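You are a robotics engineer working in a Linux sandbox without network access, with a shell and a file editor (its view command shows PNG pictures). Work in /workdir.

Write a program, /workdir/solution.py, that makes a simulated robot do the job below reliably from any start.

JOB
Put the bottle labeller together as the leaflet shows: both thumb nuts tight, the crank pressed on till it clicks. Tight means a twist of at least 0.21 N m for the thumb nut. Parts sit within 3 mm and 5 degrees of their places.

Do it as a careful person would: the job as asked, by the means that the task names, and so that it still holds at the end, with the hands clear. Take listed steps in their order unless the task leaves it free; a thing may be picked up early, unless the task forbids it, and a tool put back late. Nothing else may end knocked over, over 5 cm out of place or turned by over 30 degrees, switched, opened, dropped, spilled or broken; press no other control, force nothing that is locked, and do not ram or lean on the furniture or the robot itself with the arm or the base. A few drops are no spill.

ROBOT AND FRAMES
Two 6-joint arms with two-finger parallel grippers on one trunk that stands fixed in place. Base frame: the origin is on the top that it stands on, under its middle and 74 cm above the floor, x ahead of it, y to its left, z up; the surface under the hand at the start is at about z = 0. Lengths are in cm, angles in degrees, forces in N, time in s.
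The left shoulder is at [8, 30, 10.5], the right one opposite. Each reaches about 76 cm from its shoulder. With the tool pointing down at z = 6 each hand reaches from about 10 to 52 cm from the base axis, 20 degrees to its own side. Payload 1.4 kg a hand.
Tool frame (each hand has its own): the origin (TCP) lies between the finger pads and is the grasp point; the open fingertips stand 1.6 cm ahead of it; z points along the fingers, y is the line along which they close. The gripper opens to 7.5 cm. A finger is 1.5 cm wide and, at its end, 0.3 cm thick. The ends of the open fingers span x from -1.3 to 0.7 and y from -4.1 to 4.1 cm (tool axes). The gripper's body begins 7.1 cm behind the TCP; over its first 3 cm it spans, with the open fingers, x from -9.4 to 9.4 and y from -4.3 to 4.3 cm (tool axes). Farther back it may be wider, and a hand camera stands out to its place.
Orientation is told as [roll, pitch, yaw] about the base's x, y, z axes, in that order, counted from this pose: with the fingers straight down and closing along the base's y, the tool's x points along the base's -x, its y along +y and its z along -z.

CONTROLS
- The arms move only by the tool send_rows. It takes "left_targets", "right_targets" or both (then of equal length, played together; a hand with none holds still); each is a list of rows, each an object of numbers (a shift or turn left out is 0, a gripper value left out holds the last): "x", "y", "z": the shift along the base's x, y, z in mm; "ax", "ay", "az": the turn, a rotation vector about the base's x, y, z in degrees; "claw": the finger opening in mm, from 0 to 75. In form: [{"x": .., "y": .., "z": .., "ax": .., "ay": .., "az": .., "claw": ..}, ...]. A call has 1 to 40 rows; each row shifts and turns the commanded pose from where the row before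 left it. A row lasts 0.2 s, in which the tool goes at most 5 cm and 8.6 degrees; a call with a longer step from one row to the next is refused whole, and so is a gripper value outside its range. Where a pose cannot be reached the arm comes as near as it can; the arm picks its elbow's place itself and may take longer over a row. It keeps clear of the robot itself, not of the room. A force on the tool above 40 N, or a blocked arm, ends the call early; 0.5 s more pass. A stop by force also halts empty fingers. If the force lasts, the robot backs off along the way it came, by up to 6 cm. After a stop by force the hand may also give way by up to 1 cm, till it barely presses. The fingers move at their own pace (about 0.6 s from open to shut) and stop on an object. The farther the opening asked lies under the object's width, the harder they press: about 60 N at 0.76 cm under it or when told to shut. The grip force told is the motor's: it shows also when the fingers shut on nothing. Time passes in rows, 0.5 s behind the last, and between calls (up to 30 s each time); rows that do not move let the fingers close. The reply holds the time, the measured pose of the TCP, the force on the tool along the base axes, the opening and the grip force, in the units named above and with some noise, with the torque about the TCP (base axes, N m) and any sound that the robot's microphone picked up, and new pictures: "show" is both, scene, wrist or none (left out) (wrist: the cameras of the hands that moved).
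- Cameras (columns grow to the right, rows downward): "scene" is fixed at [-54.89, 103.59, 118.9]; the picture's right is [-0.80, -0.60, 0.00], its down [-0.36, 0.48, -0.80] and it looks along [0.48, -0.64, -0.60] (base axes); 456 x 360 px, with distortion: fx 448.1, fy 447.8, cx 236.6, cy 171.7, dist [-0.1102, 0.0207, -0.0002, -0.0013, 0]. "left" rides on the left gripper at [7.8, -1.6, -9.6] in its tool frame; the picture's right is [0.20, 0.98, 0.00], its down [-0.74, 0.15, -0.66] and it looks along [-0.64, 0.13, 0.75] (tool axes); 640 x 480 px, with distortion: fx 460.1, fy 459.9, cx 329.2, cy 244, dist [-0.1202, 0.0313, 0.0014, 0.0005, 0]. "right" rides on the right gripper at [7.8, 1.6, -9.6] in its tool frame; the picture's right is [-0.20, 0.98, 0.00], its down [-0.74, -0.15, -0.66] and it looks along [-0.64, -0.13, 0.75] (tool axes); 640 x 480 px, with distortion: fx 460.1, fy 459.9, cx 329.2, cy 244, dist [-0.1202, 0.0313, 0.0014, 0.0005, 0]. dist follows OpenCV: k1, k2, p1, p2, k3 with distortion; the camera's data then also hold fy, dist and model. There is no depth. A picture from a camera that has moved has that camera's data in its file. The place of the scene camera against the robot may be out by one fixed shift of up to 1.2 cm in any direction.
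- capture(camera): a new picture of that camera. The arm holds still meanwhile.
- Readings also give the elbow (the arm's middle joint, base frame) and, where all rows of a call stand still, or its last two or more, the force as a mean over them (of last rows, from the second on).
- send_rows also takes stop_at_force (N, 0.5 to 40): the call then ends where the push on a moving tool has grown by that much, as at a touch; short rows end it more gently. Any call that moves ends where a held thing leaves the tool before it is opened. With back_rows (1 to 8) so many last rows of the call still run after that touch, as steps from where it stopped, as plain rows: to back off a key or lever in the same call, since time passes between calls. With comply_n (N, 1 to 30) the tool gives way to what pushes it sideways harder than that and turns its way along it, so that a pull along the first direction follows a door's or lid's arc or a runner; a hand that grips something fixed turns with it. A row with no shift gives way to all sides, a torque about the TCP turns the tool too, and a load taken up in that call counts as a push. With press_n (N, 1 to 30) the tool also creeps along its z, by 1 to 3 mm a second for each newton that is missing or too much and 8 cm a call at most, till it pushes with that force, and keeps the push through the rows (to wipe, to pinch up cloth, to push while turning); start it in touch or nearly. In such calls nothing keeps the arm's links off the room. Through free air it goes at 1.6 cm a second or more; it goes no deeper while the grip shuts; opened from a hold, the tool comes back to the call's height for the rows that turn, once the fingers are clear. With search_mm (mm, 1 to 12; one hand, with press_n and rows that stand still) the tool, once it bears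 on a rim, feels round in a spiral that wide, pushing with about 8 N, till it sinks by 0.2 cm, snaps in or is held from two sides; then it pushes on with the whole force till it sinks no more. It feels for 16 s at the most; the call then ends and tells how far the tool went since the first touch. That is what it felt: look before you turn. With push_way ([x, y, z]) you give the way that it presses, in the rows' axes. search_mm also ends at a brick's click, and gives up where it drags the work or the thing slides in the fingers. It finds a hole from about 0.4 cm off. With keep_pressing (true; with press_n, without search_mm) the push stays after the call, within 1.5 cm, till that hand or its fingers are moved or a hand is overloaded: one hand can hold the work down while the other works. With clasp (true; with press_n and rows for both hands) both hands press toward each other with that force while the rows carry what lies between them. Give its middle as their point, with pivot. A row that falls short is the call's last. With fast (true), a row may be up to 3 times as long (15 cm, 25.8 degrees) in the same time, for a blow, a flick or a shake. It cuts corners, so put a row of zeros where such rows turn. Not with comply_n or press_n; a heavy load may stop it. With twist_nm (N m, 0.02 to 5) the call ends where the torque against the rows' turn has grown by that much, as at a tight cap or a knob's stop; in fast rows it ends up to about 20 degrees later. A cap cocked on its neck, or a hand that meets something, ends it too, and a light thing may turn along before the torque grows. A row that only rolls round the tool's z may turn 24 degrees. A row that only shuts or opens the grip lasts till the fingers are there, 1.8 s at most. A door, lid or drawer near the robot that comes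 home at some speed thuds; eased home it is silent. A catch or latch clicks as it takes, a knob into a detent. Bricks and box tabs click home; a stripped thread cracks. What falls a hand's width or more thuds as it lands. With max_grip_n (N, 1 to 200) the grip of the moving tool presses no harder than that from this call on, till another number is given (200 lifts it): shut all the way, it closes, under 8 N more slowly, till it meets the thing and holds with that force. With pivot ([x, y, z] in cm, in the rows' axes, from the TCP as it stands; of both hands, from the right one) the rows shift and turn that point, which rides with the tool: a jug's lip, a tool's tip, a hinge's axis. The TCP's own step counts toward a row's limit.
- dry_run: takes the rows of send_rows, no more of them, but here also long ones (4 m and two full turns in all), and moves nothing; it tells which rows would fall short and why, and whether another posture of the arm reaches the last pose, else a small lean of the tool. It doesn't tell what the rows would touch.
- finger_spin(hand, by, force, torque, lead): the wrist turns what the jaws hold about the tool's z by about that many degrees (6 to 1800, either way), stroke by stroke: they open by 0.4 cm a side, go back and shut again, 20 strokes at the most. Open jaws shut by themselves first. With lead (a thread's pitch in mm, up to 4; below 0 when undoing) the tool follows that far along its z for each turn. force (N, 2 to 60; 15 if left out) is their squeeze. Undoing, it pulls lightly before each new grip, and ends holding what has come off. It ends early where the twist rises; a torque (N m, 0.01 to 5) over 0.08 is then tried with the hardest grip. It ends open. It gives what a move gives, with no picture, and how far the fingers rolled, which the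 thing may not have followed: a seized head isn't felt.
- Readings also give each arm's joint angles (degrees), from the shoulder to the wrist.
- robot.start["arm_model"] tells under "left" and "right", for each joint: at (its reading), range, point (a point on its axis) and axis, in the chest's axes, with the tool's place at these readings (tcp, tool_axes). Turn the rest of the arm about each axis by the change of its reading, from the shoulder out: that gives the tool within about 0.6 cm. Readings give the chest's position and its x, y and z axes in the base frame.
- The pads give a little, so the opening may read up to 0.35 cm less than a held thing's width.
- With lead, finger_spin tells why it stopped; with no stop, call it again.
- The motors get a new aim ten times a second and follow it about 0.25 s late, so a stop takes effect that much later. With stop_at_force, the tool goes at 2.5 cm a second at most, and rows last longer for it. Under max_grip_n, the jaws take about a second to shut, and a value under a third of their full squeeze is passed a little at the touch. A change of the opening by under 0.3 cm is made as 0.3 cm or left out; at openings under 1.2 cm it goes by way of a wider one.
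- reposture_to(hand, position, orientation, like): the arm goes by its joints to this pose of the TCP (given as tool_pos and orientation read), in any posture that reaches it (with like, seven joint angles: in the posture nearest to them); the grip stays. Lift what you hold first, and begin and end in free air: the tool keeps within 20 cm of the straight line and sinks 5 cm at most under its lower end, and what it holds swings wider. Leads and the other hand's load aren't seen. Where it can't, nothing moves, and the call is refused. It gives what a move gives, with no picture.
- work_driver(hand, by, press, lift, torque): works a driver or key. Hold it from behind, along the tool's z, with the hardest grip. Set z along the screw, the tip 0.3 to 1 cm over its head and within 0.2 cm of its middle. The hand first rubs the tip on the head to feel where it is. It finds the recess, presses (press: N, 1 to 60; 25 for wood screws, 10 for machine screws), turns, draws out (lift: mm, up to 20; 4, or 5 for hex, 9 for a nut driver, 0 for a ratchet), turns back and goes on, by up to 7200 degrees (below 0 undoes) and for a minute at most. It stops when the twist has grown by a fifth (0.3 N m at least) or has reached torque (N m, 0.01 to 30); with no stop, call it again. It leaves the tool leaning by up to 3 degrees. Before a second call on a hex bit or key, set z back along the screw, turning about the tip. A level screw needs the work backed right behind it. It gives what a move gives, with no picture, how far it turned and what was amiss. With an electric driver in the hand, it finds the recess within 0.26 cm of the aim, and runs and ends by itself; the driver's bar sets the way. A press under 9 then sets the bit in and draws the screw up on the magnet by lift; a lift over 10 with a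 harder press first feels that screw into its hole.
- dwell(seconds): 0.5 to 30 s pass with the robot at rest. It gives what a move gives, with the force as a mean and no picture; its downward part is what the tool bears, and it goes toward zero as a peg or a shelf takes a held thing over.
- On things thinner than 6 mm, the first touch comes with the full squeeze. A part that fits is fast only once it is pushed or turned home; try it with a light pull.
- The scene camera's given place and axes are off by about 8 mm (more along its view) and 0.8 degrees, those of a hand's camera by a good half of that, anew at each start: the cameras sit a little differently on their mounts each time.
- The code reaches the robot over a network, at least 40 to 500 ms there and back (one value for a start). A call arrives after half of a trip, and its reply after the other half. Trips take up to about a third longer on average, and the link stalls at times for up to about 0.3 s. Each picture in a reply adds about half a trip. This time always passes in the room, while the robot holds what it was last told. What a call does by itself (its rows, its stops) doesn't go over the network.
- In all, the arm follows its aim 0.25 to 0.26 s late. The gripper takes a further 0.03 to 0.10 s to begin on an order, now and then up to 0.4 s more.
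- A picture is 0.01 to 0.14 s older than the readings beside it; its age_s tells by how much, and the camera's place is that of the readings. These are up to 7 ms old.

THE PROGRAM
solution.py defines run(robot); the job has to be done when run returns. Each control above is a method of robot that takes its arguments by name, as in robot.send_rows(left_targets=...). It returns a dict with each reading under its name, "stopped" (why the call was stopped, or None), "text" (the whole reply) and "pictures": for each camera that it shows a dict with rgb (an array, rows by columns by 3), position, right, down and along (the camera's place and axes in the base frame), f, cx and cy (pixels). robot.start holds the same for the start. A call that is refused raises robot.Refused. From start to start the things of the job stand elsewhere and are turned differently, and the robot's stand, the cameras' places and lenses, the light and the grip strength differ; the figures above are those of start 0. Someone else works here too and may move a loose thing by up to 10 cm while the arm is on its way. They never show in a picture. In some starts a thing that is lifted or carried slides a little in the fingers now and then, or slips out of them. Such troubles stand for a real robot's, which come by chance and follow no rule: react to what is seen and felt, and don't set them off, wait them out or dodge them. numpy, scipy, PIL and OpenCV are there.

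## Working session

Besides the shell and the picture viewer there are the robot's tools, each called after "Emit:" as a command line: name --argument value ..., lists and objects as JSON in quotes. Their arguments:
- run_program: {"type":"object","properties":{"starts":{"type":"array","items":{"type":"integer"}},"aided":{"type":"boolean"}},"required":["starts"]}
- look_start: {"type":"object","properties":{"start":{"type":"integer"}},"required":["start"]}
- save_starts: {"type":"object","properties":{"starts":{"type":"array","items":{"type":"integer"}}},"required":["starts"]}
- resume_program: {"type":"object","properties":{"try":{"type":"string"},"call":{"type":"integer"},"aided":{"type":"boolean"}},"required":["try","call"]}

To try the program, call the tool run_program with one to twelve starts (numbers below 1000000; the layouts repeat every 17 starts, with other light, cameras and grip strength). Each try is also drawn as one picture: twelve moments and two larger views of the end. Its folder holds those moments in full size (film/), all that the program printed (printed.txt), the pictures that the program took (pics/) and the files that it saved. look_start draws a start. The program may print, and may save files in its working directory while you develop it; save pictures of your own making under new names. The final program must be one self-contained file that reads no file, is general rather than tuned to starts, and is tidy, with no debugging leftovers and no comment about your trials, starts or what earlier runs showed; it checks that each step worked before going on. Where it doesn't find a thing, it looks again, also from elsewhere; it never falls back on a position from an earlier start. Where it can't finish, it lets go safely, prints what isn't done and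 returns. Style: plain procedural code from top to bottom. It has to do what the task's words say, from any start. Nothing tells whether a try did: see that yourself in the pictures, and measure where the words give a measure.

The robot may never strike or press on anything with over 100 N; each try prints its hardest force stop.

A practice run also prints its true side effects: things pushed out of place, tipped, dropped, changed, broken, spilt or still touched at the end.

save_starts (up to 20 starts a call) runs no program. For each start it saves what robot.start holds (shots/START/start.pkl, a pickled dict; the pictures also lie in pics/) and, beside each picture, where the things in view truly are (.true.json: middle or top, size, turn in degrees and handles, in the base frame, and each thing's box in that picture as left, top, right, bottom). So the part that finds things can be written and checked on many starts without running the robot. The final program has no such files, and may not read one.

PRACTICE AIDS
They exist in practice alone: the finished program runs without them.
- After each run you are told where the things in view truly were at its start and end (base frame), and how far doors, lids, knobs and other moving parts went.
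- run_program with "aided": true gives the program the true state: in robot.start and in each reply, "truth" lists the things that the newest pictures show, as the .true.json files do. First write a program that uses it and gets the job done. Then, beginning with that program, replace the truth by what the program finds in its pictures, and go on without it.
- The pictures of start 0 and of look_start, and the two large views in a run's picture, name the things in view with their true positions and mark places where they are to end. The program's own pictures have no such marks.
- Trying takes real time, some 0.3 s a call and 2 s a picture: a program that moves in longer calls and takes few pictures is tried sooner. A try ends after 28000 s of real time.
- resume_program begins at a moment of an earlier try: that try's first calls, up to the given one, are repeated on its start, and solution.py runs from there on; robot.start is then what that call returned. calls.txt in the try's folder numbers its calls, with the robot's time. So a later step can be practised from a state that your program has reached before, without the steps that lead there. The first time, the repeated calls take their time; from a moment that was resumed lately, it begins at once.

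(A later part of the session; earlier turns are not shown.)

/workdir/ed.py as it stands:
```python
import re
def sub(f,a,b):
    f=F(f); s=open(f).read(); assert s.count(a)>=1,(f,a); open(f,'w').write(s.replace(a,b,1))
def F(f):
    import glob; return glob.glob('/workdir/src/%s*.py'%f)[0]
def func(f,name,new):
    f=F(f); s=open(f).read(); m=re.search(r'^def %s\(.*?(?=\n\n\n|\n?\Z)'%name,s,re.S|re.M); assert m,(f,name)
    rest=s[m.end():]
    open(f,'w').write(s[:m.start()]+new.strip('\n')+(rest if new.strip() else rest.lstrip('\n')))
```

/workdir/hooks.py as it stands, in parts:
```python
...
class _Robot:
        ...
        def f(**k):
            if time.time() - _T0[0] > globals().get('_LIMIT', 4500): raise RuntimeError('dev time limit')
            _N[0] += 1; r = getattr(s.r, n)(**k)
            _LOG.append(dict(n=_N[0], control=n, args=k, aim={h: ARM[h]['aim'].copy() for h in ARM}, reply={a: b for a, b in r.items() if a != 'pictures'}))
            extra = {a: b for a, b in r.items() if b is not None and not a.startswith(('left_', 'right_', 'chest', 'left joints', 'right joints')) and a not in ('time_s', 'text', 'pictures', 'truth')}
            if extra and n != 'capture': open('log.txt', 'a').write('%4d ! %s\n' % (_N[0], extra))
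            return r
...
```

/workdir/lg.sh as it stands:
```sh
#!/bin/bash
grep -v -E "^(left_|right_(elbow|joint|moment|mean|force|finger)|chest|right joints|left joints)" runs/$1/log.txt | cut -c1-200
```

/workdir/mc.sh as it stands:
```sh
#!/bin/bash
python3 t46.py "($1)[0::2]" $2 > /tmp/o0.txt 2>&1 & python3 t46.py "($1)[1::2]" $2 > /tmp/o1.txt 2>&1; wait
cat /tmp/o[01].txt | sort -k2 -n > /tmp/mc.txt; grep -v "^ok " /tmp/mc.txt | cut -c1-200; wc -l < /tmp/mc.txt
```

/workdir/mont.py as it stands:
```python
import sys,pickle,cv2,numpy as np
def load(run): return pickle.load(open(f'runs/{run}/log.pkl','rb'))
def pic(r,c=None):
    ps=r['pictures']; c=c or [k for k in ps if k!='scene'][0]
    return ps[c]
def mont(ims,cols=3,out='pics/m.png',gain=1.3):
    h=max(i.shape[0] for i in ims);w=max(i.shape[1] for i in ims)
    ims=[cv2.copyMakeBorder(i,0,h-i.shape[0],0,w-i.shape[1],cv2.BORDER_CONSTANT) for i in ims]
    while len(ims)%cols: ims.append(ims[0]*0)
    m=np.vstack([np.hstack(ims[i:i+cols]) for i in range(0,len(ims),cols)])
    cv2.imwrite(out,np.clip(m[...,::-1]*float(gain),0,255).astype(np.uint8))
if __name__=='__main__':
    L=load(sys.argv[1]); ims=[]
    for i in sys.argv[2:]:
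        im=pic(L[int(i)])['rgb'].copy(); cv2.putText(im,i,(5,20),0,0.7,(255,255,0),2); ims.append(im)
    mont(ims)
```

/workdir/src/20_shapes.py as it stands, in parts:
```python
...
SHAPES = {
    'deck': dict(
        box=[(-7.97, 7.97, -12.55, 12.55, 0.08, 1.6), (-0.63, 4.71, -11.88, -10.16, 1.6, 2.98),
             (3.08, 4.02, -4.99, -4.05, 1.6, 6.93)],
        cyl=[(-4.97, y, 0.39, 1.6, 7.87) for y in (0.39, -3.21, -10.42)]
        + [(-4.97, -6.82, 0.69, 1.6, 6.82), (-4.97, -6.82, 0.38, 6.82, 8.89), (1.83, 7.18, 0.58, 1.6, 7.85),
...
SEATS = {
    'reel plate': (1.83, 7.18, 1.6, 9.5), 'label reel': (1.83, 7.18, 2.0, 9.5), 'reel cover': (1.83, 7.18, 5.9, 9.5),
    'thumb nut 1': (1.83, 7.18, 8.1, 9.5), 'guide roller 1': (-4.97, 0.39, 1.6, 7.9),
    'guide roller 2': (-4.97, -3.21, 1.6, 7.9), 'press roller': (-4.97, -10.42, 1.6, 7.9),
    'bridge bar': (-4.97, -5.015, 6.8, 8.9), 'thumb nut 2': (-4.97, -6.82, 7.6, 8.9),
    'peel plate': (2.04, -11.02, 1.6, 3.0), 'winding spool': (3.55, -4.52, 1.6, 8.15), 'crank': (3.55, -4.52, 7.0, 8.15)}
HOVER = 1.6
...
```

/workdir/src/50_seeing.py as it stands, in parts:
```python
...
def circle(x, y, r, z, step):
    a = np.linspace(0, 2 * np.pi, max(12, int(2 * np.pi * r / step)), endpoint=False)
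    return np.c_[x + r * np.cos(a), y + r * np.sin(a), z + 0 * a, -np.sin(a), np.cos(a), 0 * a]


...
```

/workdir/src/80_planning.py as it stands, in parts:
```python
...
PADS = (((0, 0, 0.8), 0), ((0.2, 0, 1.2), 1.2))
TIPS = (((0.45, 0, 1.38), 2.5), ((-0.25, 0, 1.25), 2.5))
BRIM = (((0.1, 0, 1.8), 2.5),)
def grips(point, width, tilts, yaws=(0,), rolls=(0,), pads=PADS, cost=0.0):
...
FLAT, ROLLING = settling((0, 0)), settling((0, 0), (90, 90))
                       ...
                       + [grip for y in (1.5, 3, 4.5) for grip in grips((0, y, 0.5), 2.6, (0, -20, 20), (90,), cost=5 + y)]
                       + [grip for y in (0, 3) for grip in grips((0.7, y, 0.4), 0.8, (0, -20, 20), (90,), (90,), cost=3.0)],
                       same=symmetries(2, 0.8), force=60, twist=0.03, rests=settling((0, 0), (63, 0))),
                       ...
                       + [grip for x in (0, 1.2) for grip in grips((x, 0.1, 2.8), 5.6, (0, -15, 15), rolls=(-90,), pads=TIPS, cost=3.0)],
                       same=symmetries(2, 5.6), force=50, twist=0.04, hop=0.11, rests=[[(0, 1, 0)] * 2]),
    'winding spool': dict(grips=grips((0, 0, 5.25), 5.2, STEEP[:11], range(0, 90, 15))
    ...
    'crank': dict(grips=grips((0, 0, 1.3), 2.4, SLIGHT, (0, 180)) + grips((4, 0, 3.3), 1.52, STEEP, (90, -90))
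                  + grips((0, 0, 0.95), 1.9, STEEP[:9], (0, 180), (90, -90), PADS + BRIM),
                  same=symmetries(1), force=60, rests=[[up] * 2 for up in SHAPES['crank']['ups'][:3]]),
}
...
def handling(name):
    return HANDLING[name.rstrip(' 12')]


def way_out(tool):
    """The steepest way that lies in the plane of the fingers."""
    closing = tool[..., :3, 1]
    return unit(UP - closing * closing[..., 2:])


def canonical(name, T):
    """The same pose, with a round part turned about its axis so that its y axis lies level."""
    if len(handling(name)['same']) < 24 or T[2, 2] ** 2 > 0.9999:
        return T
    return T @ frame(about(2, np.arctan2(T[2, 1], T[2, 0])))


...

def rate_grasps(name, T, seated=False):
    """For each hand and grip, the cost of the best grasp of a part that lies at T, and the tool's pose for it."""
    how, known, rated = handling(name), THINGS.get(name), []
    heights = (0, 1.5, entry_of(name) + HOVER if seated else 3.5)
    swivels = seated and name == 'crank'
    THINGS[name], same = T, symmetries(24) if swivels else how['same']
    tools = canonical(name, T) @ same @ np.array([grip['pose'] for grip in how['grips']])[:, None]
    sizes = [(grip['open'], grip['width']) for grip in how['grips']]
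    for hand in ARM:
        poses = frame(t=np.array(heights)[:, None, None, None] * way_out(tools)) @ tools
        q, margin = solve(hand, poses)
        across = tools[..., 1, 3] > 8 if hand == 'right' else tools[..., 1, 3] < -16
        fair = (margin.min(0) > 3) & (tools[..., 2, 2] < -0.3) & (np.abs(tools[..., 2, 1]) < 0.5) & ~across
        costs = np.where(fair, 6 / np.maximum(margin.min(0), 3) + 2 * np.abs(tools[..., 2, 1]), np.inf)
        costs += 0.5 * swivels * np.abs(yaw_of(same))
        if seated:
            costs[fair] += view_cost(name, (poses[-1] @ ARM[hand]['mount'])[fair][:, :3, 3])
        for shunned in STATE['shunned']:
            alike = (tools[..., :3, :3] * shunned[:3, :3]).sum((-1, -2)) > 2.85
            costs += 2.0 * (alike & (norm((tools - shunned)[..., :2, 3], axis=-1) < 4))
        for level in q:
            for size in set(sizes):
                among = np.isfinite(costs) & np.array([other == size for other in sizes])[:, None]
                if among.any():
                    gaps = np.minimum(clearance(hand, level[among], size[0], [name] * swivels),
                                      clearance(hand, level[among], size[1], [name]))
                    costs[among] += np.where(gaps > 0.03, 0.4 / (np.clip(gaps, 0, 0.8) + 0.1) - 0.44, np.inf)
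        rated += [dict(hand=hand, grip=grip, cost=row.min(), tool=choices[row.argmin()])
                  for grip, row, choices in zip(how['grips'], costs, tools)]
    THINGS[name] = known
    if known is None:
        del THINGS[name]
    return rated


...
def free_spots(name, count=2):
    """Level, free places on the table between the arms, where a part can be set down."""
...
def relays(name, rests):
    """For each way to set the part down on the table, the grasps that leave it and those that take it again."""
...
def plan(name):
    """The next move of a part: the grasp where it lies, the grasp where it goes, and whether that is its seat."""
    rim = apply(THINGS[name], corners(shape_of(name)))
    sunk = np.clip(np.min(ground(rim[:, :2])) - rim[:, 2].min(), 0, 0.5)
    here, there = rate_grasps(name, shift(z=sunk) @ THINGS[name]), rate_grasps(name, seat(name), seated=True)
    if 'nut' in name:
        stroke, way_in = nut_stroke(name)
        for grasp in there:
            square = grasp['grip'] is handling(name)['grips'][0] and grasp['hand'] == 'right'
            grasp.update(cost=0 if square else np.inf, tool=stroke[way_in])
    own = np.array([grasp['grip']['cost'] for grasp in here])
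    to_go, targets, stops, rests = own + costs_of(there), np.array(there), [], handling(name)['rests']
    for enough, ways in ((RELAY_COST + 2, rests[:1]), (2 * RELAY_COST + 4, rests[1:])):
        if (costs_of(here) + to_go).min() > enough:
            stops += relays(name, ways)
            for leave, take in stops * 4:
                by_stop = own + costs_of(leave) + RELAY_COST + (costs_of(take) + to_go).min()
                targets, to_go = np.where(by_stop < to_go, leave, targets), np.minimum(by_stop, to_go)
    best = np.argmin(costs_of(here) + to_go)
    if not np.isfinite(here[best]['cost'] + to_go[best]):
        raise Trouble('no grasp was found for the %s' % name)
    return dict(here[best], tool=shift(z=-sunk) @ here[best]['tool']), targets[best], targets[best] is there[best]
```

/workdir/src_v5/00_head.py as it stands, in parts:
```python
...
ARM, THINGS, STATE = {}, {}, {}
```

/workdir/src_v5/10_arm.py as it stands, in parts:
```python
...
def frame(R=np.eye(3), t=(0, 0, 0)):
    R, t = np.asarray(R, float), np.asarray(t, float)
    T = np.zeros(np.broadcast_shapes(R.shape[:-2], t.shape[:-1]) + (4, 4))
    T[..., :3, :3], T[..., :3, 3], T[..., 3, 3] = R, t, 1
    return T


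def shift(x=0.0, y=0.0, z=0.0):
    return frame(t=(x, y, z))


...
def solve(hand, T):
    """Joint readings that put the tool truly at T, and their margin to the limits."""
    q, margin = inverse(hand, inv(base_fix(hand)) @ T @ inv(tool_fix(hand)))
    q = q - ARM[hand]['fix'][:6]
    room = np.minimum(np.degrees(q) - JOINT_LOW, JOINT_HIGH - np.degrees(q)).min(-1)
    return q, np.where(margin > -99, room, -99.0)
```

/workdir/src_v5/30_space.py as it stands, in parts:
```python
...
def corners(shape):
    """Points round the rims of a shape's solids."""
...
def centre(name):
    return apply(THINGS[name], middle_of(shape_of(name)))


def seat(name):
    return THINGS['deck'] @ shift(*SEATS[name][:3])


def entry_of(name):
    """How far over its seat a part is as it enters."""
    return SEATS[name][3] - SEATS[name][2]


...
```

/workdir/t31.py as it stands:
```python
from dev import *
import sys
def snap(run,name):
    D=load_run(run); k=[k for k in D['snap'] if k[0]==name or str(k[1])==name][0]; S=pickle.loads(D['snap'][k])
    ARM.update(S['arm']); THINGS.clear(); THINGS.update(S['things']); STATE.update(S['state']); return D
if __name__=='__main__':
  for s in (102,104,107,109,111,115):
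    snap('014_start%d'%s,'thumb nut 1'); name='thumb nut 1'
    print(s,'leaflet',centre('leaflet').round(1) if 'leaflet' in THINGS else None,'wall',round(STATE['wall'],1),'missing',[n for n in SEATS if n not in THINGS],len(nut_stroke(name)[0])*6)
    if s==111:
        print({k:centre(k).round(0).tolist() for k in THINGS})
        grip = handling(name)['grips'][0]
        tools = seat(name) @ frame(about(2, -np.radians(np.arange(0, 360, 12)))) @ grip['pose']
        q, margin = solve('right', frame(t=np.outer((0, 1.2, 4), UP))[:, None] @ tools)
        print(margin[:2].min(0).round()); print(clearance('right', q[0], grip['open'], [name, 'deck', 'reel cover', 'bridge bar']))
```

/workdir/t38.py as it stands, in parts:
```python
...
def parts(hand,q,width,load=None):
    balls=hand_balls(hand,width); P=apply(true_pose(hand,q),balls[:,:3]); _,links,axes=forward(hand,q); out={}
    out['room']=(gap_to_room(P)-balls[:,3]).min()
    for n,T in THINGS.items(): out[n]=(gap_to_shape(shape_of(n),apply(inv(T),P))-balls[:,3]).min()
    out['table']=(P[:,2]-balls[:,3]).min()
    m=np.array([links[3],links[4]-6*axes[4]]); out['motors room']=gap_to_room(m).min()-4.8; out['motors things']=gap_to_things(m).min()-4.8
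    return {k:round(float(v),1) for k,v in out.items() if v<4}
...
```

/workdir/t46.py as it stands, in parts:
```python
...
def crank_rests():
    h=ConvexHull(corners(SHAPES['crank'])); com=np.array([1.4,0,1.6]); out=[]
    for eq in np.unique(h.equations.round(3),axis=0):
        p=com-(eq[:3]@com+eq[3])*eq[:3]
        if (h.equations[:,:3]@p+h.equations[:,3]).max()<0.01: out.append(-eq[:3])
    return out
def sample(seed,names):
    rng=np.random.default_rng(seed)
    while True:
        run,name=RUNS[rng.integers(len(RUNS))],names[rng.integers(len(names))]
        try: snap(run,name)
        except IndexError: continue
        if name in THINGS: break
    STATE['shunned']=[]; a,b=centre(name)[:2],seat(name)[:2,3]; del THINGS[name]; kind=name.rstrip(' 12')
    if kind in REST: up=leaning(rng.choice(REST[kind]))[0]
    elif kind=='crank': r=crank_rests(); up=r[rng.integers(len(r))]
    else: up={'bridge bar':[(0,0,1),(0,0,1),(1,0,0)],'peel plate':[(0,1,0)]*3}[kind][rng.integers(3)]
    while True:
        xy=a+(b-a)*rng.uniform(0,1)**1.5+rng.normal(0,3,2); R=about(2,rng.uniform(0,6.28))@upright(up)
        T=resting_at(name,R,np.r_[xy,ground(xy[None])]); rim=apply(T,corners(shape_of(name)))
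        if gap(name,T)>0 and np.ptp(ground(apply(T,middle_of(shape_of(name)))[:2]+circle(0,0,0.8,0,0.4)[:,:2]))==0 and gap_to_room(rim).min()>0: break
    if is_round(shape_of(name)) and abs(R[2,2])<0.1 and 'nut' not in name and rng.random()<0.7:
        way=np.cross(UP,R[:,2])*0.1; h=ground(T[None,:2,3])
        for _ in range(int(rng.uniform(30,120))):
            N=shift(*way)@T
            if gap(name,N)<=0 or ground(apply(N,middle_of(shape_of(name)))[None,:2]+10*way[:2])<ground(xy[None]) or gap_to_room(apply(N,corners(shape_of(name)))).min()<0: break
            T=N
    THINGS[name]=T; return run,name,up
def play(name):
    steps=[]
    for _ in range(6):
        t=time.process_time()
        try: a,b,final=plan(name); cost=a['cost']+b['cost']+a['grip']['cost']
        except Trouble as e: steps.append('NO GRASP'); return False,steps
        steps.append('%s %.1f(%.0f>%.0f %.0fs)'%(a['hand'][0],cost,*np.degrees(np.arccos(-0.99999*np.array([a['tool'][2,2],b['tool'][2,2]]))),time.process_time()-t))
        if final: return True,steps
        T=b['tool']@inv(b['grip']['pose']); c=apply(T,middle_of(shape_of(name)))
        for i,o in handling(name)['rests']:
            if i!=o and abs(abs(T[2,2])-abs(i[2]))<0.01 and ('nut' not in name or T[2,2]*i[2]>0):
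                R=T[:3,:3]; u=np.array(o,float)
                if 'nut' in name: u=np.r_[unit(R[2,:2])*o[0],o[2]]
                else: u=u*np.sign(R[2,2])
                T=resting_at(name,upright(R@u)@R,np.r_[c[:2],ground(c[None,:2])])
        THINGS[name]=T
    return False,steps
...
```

View /workdir/pics/m.png

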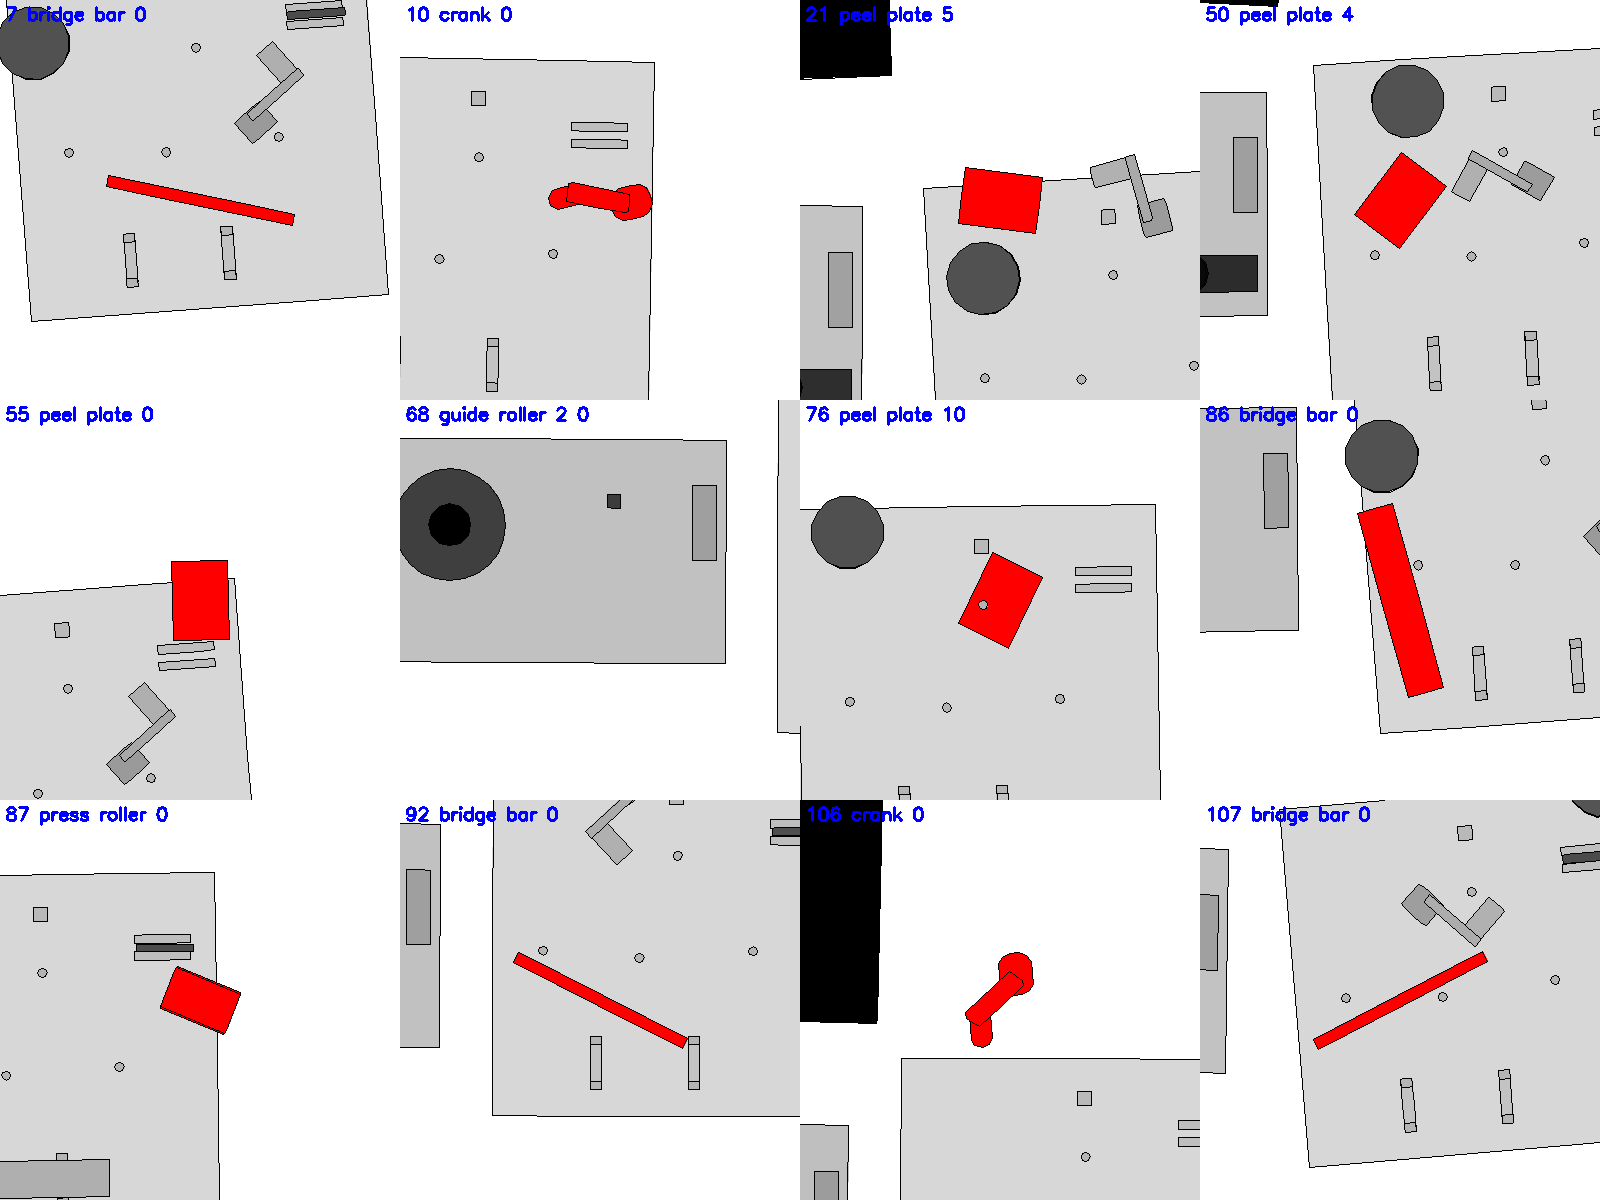

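```bash
cd /workdir && cat > t48.py <<'E'
from t46 import *
from t38 import parts
from collections import Counter
def why(name,T,seated=False,hand='right',only=None):
    how=handling(name); keep=THINGS.get(name); THINGS[name]=T; C=Counter(); best=[]
    for gi,g in enumerate(how['grips']):
        if only and gi not in only: continue
        for t in canonical(name,T)@how['same']@g['pose']:
            if t[2,2]>-0.3 or abs(t[2,1])>0.5: continue
            q,m=solve(hand,frame(t=np.array((0,1.5,entry_of(name)+HOVER if seated else 3.5))[:,None]*way_out(t))@t)
            if m.min()<=3: C['reach']+=1; continue
            p=parts(hand,q[0],g['open']); k=min(p,key=p.get); C[k if p[k]<0.05 else 'free?']+=1; best.append((p[k],gi,k))
    THINGS[name]=keep; return dict(C),sorted(best)[::-1][:4]
if __name__=='__main__':
  for seed in map(int,sys.argv[1:]):
    run,name,up=sample(seed,list(SEATS)); print(seed,run,name,centre(name).round(1),'wall',round(STATE['wall'],1),why(name,THINGS[name]))
    there=rate_grasps(name,seat(name),True); n=len(handling(name)['grips'])
    if 'peel' in name:
        print('  there',[(g['hand'][0],i%n) for i,g in enumerate(there) if np.isfinite(g['cost'])], why(name,seat(name),True,only=range(44,104)))
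        print('  spots',free_spots(name),sorted({(g['hand'][0],i%n) for a,b in relays(name,handling(name)['rests']) for i,g in enumerate(a) if np.isfinite(g['cost'])}))
E
python3 t48.py 86 21 55 68 87 | cut -c1-900
```

```text
86 014_start115 bridge bar [ 28.7 -40.2   1.2] wall -65.7 ({'right board': 15, 'reach': 46, 'winding spool': 14, 'holders': 5}, [(-0.0, 30, 'right board'), (-0.0, 10, 'right board'), (0.0, 8, 'right board'), (0.0, 7, 'holders')])
21 017_start311 peel plate [ 42.5 -42.5   1.1] wall -65.5 ({'reach': 51, 'table': 12, 'deck': 12, 'winding spool': 87, 'motors room': 1, 'right board': 30, 'crank': 2, 'free?': 5}, [(0.1, 127, 'right board'), (0.1, 126, 'right board'), (0.1, 121, 'right board'), (0.1, 120, 'right board')])
  there [('r', 0), ('r', 1), ('r', 2), ('r', 3), ('r', 5), ('r', 7), ('r', 8), ('r', 9), ('r', 10), ('r', 12), ('r', 14), ('r', 15), ('r', 16), ('r', 17), ('r', 18), ('r', 19), ('r', 29), ('r', 30), ('r', 31), ('r', 32), ('r', 33), ('r', 34), ('r', 44), ('r', 45), ('r', 46), ('r', 47), ('r', 48), ('r', 49), ('r', 59), ('r', 60), ('r', 61), ('r', 62), ('r', 63), ('r', 64), ('r', 74), ('r', 75), ('r', 76), ('r', 77), ('r', 78), ('r', 79), ('r', 89), ('r', 90), ('r', 91), ('r', 92), ('r', 93), ('r', 94)] ({'free?': 50, 'reel cover': 2, 'winding spool': 8, 'reach': 20, 'motors things': 8}, [(0.6, 94, 'peel plate'), (0.6, 93, 'peel plate'), (0.6, 93, 'deck'), (0.6, 92, 'peel plate')])
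  spots [array([ 19., -10.,   0.]), array([14., -5.,  0.])] [('l', 52), ('l', 54), ('l', 56), ('l', 58), ('l', 72), ('l', 105), ('l', 107), ('l', 110), ('l', 120), ('l', 121), ('l', 126), ('l', 127), ('r', 50), ('r', 52), ('r', 54), ('r', 56), ('r', 58), ('r', 72), ('r', 105), ('r', 107), ('r', 110), ('r', 120), ('r', 121), ('r', 126), ('r', 127)]
55 014_start115 peel plate [ 45.  -59.9   1.1] wall -65.7 ({'reach': 162, 'table': 4, 'motors room': 34}, [(-2.3, 124, 'motors room'), (-2.6, 63, 'motors room'), (-2.6, 48, 'motors room'), (-2.7, 33, 'table')])
  there [('r', 0), ('r', 1), ('r', 3), ('r', 5), ('r', 7), ('r', 8), ('r', 10), ('r', 12), ('r', 14), ('r', 15), ('r', 16), ('r', 17), ('r', 18), ('r', 19), ('r', 29), ('r', 30), ('r', 31), ('r', 32), ('r', 33), ('r', 34), ('r', 44), ('r', 45), ('r', 46), ('r', 47), ('r', 48), ('r', 49), ('r', 59), ('r', 60), ('r', 61), ('r', 62), ('r', 63), ('r', 64), ('r', 74), ('r', 75), ('r', 76), ('r', 77), ('r', 78), ('r', 79), ('r', 89), ('r', 90), ('r', 91), ('r', 92), ('r', 93), ('r', 94)] ({'free?': 48, 'reel cover': 4, 'winding spool': 4, 'reach': 28, 'motors things': 3, 'thumb nut 1': 1}, [(0.6, 94, 'peel plate'), (0.6, 93, 'peel plate'), (0.6, 93, 'deck'), (0.6, 92, 'peel plate')])
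  spots [array([ 18., -10.,   0.]), array([14., -4.,  0.])] [('l', 52), ('l', 54), ('l', 56), ('l', 58), ('l', 72), ('l', 105), ('l', 107), ('l', 110), ('l', 120), ('l', 121), ('l', 126), ('l', 127), ('r', 52), ('r', 54), ('r', 56), ('r', 58), ('r', 72), ('r', 105), ('r', 107), ('r', 110), ('r', 120), ('r', 121), ('r', 126), ('r', 127)]
68 017_start314 guide roller 2 [ 31.4 -18.9   2.7] wall -60.0 ({'reach': 177, 'right board': 12, 'table': 10, 'deck': 95, 'free?': 7, 'thumb nut 1': 7, 'guide roller 1': 43}, [(0.2, 24, 'deck'), (0.2, 9, 'deck'), (0.1, 27, 'deck'), (0.1, 22, 'deck')])
87 017_start317 press roller [ 34.  -59.5   2.4] wall -62.4 ({'reach': 173, 'winding spool': 2, 'table': 10, 'right board': 24, 'holders': 2, 'peel plate': 25, 'motors room': 49, 'room': 66}, [(-0.1, 37, 'room'), (-0.1, 25, 'right board'), (-0.1, 23, 'right board'), (-0.1, 21, 'right board')])
```

```bash
cd /workdir; cat layouts.py | head -30
```

```text
import json,glob
for s in range(17):
    T={}
    for f in glob.glob(f'shots/{s}/pics/*.true.json'):
        for t in json.load(open(f))['things']: T[(t['name'],tuple(t['centre']))]=t
    print(s,'|',' ; '.join(f"{t['name'].replace('thumb ','').replace('reel p','p').replace('reel c','c').replace(' roller','').replace('winding ','').replace('label ','')} {t['centre'][0]:.0f},{t['centre'][1]:.0f},{t['centre'][2]}"+(f" T{t['tilt']} y{t['yaw']:.0f}" if t['tilt']>2 else '') for k,t in sorted(T.items()) if t['name'] not in('leaflet','parts board','labeller deck','peel plate','bridge bar')))
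```

```bash
cd /workdir && python3 - <<'E'
from ed import *
sub('80',"[grip for y in (0, 3) for grip in grips((0.7, y, 0.4), 0.8, (0, -20, 20), (90,), (90,), cost=3.0)]","[grip for y in (0, -3, 3) for grip in grips((0.7, y, 0.4), 0.8, (90, 70, 110), rolls=(90,), cost=3.0)]")
sub('80',"rests=[[(0, 1, 0)] * 2]),","rests=[[(0, 1, 0)] * 2] + FLAT),")
sub('80',"(90, -90), PADS + BRIM),","(90, -90), PADS + BRIM)\n                  + grips((0, 0, 0.5), 2.4, (135, -135, 145, -145, 160, -160), (60, 90, 120, 240, 270, 300), pads=TIPS),")
sub('80',"def rate_grasps(name, T, seated=False):\n    \"\"\"For each hand and grip, the cost of the best grasp of a part that lies at T, and the tool's pose for it.\"\"\"",
"def rate_grasps(name, T, seated=False, least=0.03):\n    \"\"\"For each hand and grip, the cost of the best grasp of a part that lies at T, and the tool's pose for it.\n\n    The hand keeps the least gap to all things; under zero it may brush them, at a price.\n    \"\"\"")
sub('80',"costs[among] += np.where(gaps > 0.03, 0.4 / (np.clip(gaps, 0, 0.8) + 0.1) - 0.44, np.inf)","price = 0.4 / (np.clip(gaps, 0, 0.8) + 0.1) - 0.44 + 60 * np.maximum(0.03 - gaps, 0)\n                    costs[among] += np.where(gaps > least, price, np.inf)")
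sub('80',"(np.abs(tools[..., 2, 1]) < 0.5)","(np.abs(tools[..., 2, 1]) < 0.55)")
sub('80',"    here, there = rate_grasps(name, shift(z=sunk) @ THINGS[name]), rate_grasps(name, seat(name), seated=True)","    here = rate_grasps(name, shift(z=sunk) @ THINGS[name], least=-0.15)\n    there = rate_grasps(name, seat(name), seated=True)")
s=open('t46.py').read()
s=s.replace("steps.append('%s %.1f(","steps.append('%s%d %.1f(').replace if 0 else steps.append('%s%d %.1f(").replace("steps.append('%s%d %.1f(').replace if 0 else ","").replace("%(a['hand'][0],cost,","%(a['hand'][0],[g is a['grip'] for g in handling(name)['grips']].index(True),cost,")
open('t46.py','w').write(s)
E
time ./mc.sh "range(200,290)" crank,peel,bridge; grep "^ok" /tmp/mc.txt | grep -E "crank|peel" | cut -c1-170
```

```text
BAD 201 311 crank [ 0.5 -0.1 -0.9] [ 42.8 -49.3   2. ] near 0.3 right board NO GRASP
BAD 203 311 crank [-1. -0. -0.] [ 47.3 -53.9   3. ] near 1.9 right board NO GRASP
BAD 209 104 bridge bar [0 0 1] [ 26.4 -30.1   0.4] near 0.1 right board NO GRASP
BAD 215 109 crank [ 0.5  0.2 -0.9] [ 30.7 -36.9   2. ] near 0.3 right board NO GRASP
BAD 216 115 crank [ 0.5  0.2 -0.9] [ 39.  -47.1   2. ] near 0.3 right board NO GRASP
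BAD 217 104 crank [-1. -0. -0.] [ 38.6 -35.    3.8] near 0.3 right board NO GRASP
BAD 229 314 crank [ 0.4  0.4 -0.8] [ 44.6 -39.7   2. ] near 0.3 right board NO GRASP
BAD 234 314 crank [ 0.5 -0.2 -0.9] [ 44.6 -38.    2. ] near 0.3 right board NO GRASP
BAD 239 109 bridge bar [0 0 1] [ 27.7 -29.7   0.4] near 0.5 right board NO GRASP
BAD 247 311 crank [ 0.5 -0.2 -0.9] [ 40.4 -42.    2. ] near 0.3 right board NO GRASP
BAD 257 104 crank [ 0.4 -0.4 -0.8] [ 33.  -46.1   2. ] near 0.3 right board NO GRASP
BAD 260 115 crank [ 0.5 -0.1 -0.9] [ 35.3 -40.3   2. ] near 0.3 right board NO GRASP
BAD 268 104 crank [ 0.5  0.1 -0.9] [ 38.  -36.8   2. ] near 0.3 right board NO GRASP
BAD 274 314 crank [ 0.5 -0.1 -0.9] [ 40.5 -33.2   2. ] near 0.3 right board NO GRASP
BAD 278 314 crank [ 0.4 -0.4 -0.8] [ 40.9 -38.3   2. ] near 0.3 right board NO GRASP
BAD 280 312 crank [ 0.4 -0.4 -0.8] [ 35.4 -42.8   2. ] near 0.3 right board NO GRASP
BAD 288 311 crank [ 0.4  0.4 -0.8] [ 42.3 -46.2   2. ] near 0.3 right board NO GRASP
BAD 289 317 crank [ 0.4  0.4 -0.8] [ 35.5 -27.7   2.8] near 0.3 deck NO GRASP
90
ok  200 307 peel plate [0 1 0] [ 35.9 -34.2   1.1] near 0.3 right board r52 7.5(38>52 4s)
ok  202 308 peel plate [0 1 0] [ 36.1 -36.7   1.1] near 0.3 right board r54 7.5(28>28 9s) r52 7.7(38>52 4s)
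ok  204 104 peel plate [0 1 0] [ 41.5 -40.2   1.1] near 0.3 right board r54 7.4(28>28 7s) r52 7.6(38>52 4s)
ok  205 314 crank [-0.1  1.  -0. ] [ 45.3 -34.1   1.8] near 0.3 right board r106 2.7(6>6 4s) l52 4.8(29>62 1s)
ok  206 314 crank [-0.3  0.1  0.9] [ 46.8 -26.6   1.9] near 0.5 leaflet r75 5.1(26>15 1s)
ok  208 115 crank [-0.3  0.   0.9] [ 38.  -54.1   2.7] near 0.3 right board r3 1.8(5>24 1s)
ok  210 311 crank [-0.1 -1.   0. ] [ 37.5 -45.5   1.8] near 0.3 right board r88 1.4(6>6 11s) r51 3.3(38>52 1s)
ok  211 308 peel plate [0 1 0] [ 40.  -35.7   1.1] near 0.3 right board r58 7.7(0>0 9s) r52 7.7(38>52 4s)
ok  212 307 peel plate [0 1 0] [ 39.3 -36.7   1.1] near 0.3 right board r72 7.7(0>0 8s) r52 7.6(38>52 4s)
ok  213 308 peel plate [0 1 0] [ 38.1 -41.2   1.1] near 0.3 right board r72 7.7(0>0 8s) r52 7.7(38>52 4s)
ok  218 317 crank [-0.3  0.   0.9] [ 36.1 -38.4   2.7] near 0.3 right board r0 0.9(19>0 1s)
ok  219 308 crank [-0.3  0.1  0.9] [ 46.1 -32.1   1.9] near 0.5 right board r1 1.8(7>12 1s)
ok  220 109 crank [-0.1  1.  -0. ] [ 39.9 -41.6   1.8] near 0.2 holders r106 1.4(6>6 5s) l50 4.2(38>52 1s)
ok  221 312 peel plate [0 1 0] [ 39.9 -47.1   1.1] near 0.0 holders r52 14.3(38>52 8s) r1 0.7(12>12 0s)
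ok  222 312 peel plate [0 1 0] [ 33.6 -36.1   1.1] near 0.3 right board r105 9.0(15>15 8s) r52 7.1(38>52 8s) r1 0.7(12>12 0s)
ok  223 312 crank [-0.1  1.  -0. ] [ 37.1 -40.9   1.8] near 0.3 right board r64 8.2(48>42 5s)
ok  224 109 peel plate [0 1 0] [ 41.5 -47.6   1.1] near 0.3 right board r50 12.1(48>42 9s) r1 0.7(12>12 0s)
ok  225 109 peel plate [0 1 0] [ 37.  -35.3   1.1] near 0.3 right board r72 7.7(0>0 9s) r52 7.0(38>52 9s) r1 0.7(12>12 0s)
ok  226 115 crank [-0.3  0.   0.9] [ 38.1 -44.2   2.7] near 0.3 right board r0 1.1(19>0 1s)
ok  227 312 peel plate [0 1 0] [ 36.9 -42.8   1.1] near 0.1 holders r58 7.7(0>0 9s) r52 7.1(38>52 9s) r1 0.7(12>12 0s)
ok  228 317 peel plate [0 1 0] [ 36.3 -43.5   1.1] near 0.3 right board r52 6.2(38>52 7s) r14 1.6(0>0 0s)
ok  231 308 peel plate [0 1 0] [ 38.2 -42.1   1.1] near 0.1 winding spool r72 8.0(0>0 9s) r52 7.7(38>52 4s)
ok  232 317 peel plate [0 1 0] [ 36.1 -52.5   1.1] near 0.3 right board r56 7.7(15>15 8s) r52 6.6(38>52 8s) r14 1.6(0>0 0s)
ok  235 104 peel plate [0 1 0] [ 36.4 -33.4   1.1] near 0.3 right board r52 7.7(38>52 4s)
ok  236 314 crank [-1. -0. -0.] [ 45.5 -23.2   3. ] near 0.4 deck r27 6.2(54>36 1s)
ok  237 109 peel plate [0 1 0] [ 36.3 -32.5   1.1] near 0.3 right board r58 7.6(0>0 9s) r52 7.0(38>52 9s) r1 0.7(12>12 0s)
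ok  238 317 peel plate [0 1 0] [ 41.5 -44.9   1.1] near 0.2 holders r52 6.8(38>52 8s) r14 1.6(0>0 0s)
ok  240 109 peel plate [0 1 0] [ 38.7 -32.5   1.1] near 0.1 winding spool r52 6.8(38>52 9s) r1 0.7(12>12 0s)
ok  243 115 peel plate [0 1 0] [ 35.8 -49.1   1.1] near 0.3 right board r56 7.6(15>15 7s) l52 6.0(38>52 7s) r5 2.2(36>36 0s)
ok  245 115 peel plate [0 1 0] [ 45.3 -56.6   1.1] near 0.3 right board r50 5.7(48>42 6s) r1 0.7(12>12 0s)
ok  248 314 peel plate [0 1 0] [ 37.  -43.9   1.1] near 0.3 right board r52 7.9(38>52 4s)
ok  249 104 crank [-1. -0. -0.] [ 30.3 -51.4   3.8] near 0.0 holders r101 2.1(60>36 11s) r51 3.1(38>52 1s)
ok  251 307 peel plate [0 1 0] [ 40.1 -37.    1.1] near 0.3 right board r52 7.9(38>52 4s)
ok  252 109 peel plate [0 1 0] [ 36.9 -33.3   1.1] near 0.3 right board r56 7.5(15>15 9s) r52 7.0(38>52 9s) r1 0.7(12>12 0s)
ok  254 311 peel plate [0 1 0] [ 32.6 -59.    1.1] near 0.2 holders r52 6.1(38>52 7s) r1 1.3(12>12 0s)
ok  255 308 crank [-1. -0. -0.] [ 29.4 -47.4   3.8] near 0.3 right board r5 2.3(54>36 1s)
ok  256 312 crank [-0.3  0.1  0.9] [ 41.4 -45.5   2.7] near 0.2 holders r17 3.3(8>24 1s)
ok  258 314 peel plate [0 1 0] [ 36.6 -37.    1.1] near 0.3 right board r52 7.6(38>52 4s)
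ok  259 308 peel plate [0 1 0] [ 38.5 -39.8   1.1] near 0.3 right board r54 7.4(28>28 9s) r52 7.7(38>52 4s)
ok  261 314 peel plate [0 1 0] [ 37.3 -36.2   1.1] near 0.3 holders r52 7.7(38>52 4s)
ok  262 104 crank [-0.1 -1.   0. ] [ 30.3 -43.5   1.8] near 0.3 right board r88 1.5(6>6 11s) r51 3.1(38>52 1s)
ok  263 109 peel plate [0 1 0] [ 40.4 -47.6   1.1] near 0.1 holders r58 8.3(0>0 9s) r52 7.0(38>52 9s) r1 0.7(12>12 0s)
ok  264 308 peel plate [0 1 0] [ 40.8 -49.3   1.1] near 0.3 right board r72 8.2(0>0 9s) r52 7.7(38>52 4s)
ok  267 317 peel plate [0 1 0] [ 35.  -47.9   1.1] near 0.3 right board r52 6.3(38>52 8s) r14 1.6(0>0 0s)
ok  270 317 peel plate [0 1 0] [ 32.3 -37.    1.1] near 0.3 right board r105 8.6(15>15 8s) r52 6.6(38>52 8s) r14 1.6(0>0 0s)
ok  271 115 crank [-0.3  0.1  0.9] [ 28.1 -40.6   2.7] near 0.3 right board r46 2.5(30>30 1s)
ok  272 307 peel plate [0 1 0] [ 42.7 -38.    1.1] near 0.3 right board r52 7.6(38>52 4s)
ok  275 308 crank [-1. -0. -0.] [ 31.8 -52.3   3.8] near 0.3 right board r129 4.0(48>48 12s) r51 3.3(38>52 1s)
ok  276 317 crank [ 0.4  0.4 -0.8] [ 35.8 -37.8   2. ] near 0.3 right board r257 8.7(30>45 10s) r50 4.0(38>52 1s)
ok  277 307 peel plate [0 1 0] [ 43.6 -47.    1.1] near 0.0 holders r52 7.3(38>52 4s)
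ok  281 314 peel plate [0 1 0] [ 35.  -33.7   1.1] near 0.3 right board r52 7.7(38>52 4s)
ok  282 104 peel plate [0 1 0] [ 42.  -41.2   1.1] near 0.3 right board r54 7.4(28>28 9s) r52 7.6(38>52 4s)
ok  283 308 crank [-0.3 -0.1  0.9] [ 34.8 -42.5   2.7] near 0.3 right board r7 1.8(18>0 1s)
ok  284 311 peel plate [0 1 0] [ 41.9 -45.    1.1] near 0.3 right board r50 6.5(48>42 8s) r1 0.6(12>12 0s)
ok  286 311 peel plate [0 1 0] [ 36.7 -54.2   1.1] near 0.1 holders r50 17.1(48>42 8s) r1 0.6(12>12 0s)
ok  287 115 crank [-0.1 -1.   0. ] [ 39.9 -54.    1.8] near 0.3 right board r81 7.6(38>52 4s)
real	5m56.392s
user	11m22.844s
sys	0m0.845s
```

```bash
cd /workdir && cat > t49.py <<'E'
from dev import *
P=np.vstack([circle(x,y,r,z,0.02)[:,:3] for x,y,r,*e in SHAPES['crank']['cyl'] for z in e]+[corners({'box':SHAPES['crank']['box']})])-(1.85,0,1.75)
for roll in range(0,181,10):
    a=np.radians(np.arange(-60,61,1.)); r=np.radians(roll); U=np.c_[np.sin(a),np.cos(a)*np.sin(r),-np.cos(a)*np.cos(r)]
    h=(-(U@P.T)).max(1); i=h.argmin(); print(roll,U[i].round(2),h[i].round(3))
E
python3 t49.py
```

```text
0 [ 0.5   0.   -0.87] 1.655
10 [ 0.48  0.15 -0.86] 1.669
20 [ 0.47  0.3  -0.83] 1.663
30 [ 0.44  0.45 -0.78] 1.681
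40 [ 0.37  0.6  -0.71] 1.647
50 [ 0.31  0.73 -0.61] 1.613
60 [ 0.21  0.85 -0.49] 1.536
70 [ 0.12  0.93 -0.34] 1.405
80 [ 0.    0.98 -0.17] 1.217
90 [-0.1   0.99 -0.  ] 1.007
100 [-0.16  0.97  0.17] 1.193
110 [-0.19  0.92  0.34] 1.365
120 [-0.22  0.84  0.49] 1.484
130 [-0.26  0.74  0.62] 1.568
140 [-0.28  0.62  0.74] 1.603
150 [-0.28  0.48  0.83] 1.612
160 [-0.29  0.33  0.9 ] 1.558
170 [-0.29  0.17  0.94] 1.511
180 [-0.31  0.    0.95] 1.463
```

```bash
cd /workdir && python3 - <<'E'
from ed import *
sub('80',"(90, -90), PADS + BRIM)\n                  + grips((0, 0, 0.5), 2.4, (135, -135, 145, -145, 160, -160), (60, 90, 120, 240, 270, 300), pads=TIPS),","(90, -90), PADS + BRIM),")
s=open('t46.py').read()
s=s.replace("r=crank_rests(); up=r[rng.integers(len(r))]","up=SHAPES['crank']['ups'][rng.integers(3)]")
open('t46.py','w').write(s)
E
grep -H -E " resync |out of reach|robot's body" runs/01[4-7]*/log.txt | cut -c1-260; ./lg.sh 017_start317 | grep -E "trouble" | head -5;  ./lg.sh 017_start307 | awk '$1>=760 && $1<=790' | grep -v -E " (over|lower) "
```

```text
runs/014_start102/log.txt: 298 ! {'left hand out of reach, approached as far as the arm can': "row 2 (row 2: the arm would meet the robot's body; short by 0.3 cm and 0.0 degrees)"}
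runs/014_start104/log.txt:1196 ! {'right hand out of reach, approached as far as the arm can': 'row 20 (row 20: joint 4 at its end (1 is at the shoulder); short by 0.5 cm and 4.0 degrees)'}
runs/014_start104/log.txt:1209 ! {'right hand out of reach, approached as far as the arm can': 'row 24 (row 24: joint 4 at its end (1 is at the shoulder); short by 0.3 cm and 4.0 degrees)'}
runs/014_start104/log.txt:1272 ! {'right hand out of reach, approached as far as the arm can': 'row 27 (row 27: joint 4 at its end (1 is at the shoulder); short by 0.3 cm and 3.0 degrees)'}
runs/014_start104/log.txt:1285 ! {'right hand out of reach, approached as far as the arm can': 'row 28 (row 28: joint 4 at its end (1 is at the shoulder); short by 0.2 cm and 3.0 degrees)'}
runs/014_start104/log.txt:1323 ! {'right hand out of reach, approached as far as the arm can': 'row 28 (row 28: joint 4 at its end (1 is at the shoulder); short by 0.4 cm and 4.0 degrees)'}
runs/017_start309/log.txt: 656   1432 resync right off=[13.0 3.3 27.2 1.5 -4.7 0.7]
runs/017_start312/log.txt: 547 ! {'right hand out of reach, approached as far as the arm can': "row 6 (row 6: the arm would meet the robot's body; short by 1.5 cm and 3.0 degrees)"}
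runs/017_start314/log.txt: 526 ! {'right hand out of reach, approached as far as the arm can': "row 28 (row 28: the arm would meet the robot's body; short by 0.6 cm and 2.0 degrees)"}
runs/017_start314/log.txt: 551 ! {'right hand out of reach, approached as far as the arm can': "row 9 (row 9: the arm would meet the robot's body; short by 0.4 cm and 1.0 degrees)"}
runs/017_start316/log.txt: 474 ! {'right hand out of reach, approached as far as the arm can': "row 38 (row 38: the arm would meet the robot's body; short by 0.8 cm and 3.0 degrees)"}
runs/017_start317/log.txt: 615   1342 resync right off=[-30.8 7.0 -0.7 3.1 10.3 -0.1]
runs/017_start317/log.txt: 617   1347 resync right off=[32.3 -8.3 4.7 -7.9 -2.5 -7.2]
runs/017_start317/log.txt: 649   1413 resync right off=[-14.1 2.8 0.4 0.3 5.5 -0.1]
runs/017_start317/log.txt: 655   1425 resync right off=[11.8 -3.7 1.0 0.4 -4.7 -1.3]
runs/017_start317/log.txt:1200   2549 resync right off=[-23.3 9.7 -3.0 2.8 5.9 -0.0]
runs/017_start317/log.txt:1203   2562 resync right off=[21.2 -9.6 11.5 0.2 5.9 0.8]
 475   1033 trouble  text=no free way for the right hand | None
 528   1148 trouble  text=no free way for the right hand | None
 580   1268 trouble  text=no free way for the right hand | None
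 632   1379 trouble  text=no free way for the right hand | None
1177   2510 trouble  text=no free way for the right hand | None
 762   1401 approach thumb nut 2 score=0.48 moved=[1.6 -0.7 0.5 -0.2 0.0 -0.0] pic122
 769   1409 closed thumb nut 2 width=2.90 off=[0.01 0.00 -0.08] force=36.60
 774   1419 load thumb nut 2 share=0.59 count=63 all=[0.52 0.52 0.49 0.35 0.36 0.55 0.59 0.44] moved=[1.0 -0.2 -0.7 -0.0 7.4 0.0] pic123
 774   1419 deck deck share=0.47 count=191 moved=[1.1 -0.6 -1.2 -0.0 0.0 0.1] pic123
 777   1421 load thumb nut 2 share=0.63 count=63 all=[0.63 0.36 0.30 0.40 0.49 0.34 0.37 0.40] moved=[-0.2 0.1 0.1 0.0 -1.1 -0.0] pic124
 777   1421 deck deck share=0.45 count=167 moved=[0.6 -0.6 -1.3 0.1 0.0 -0.0] pic124
 785   1428 trouble  text=the right hand was stopped | None
 788   1439 load thumb nut 2 share=0.64 count=63 all=[0.64 0.36 0.35 0.42 0.49 0.40 0.36 0.44] moved=[-0.1 -0.0 0.1 -0.0 -0.2 0.0] pic125
```

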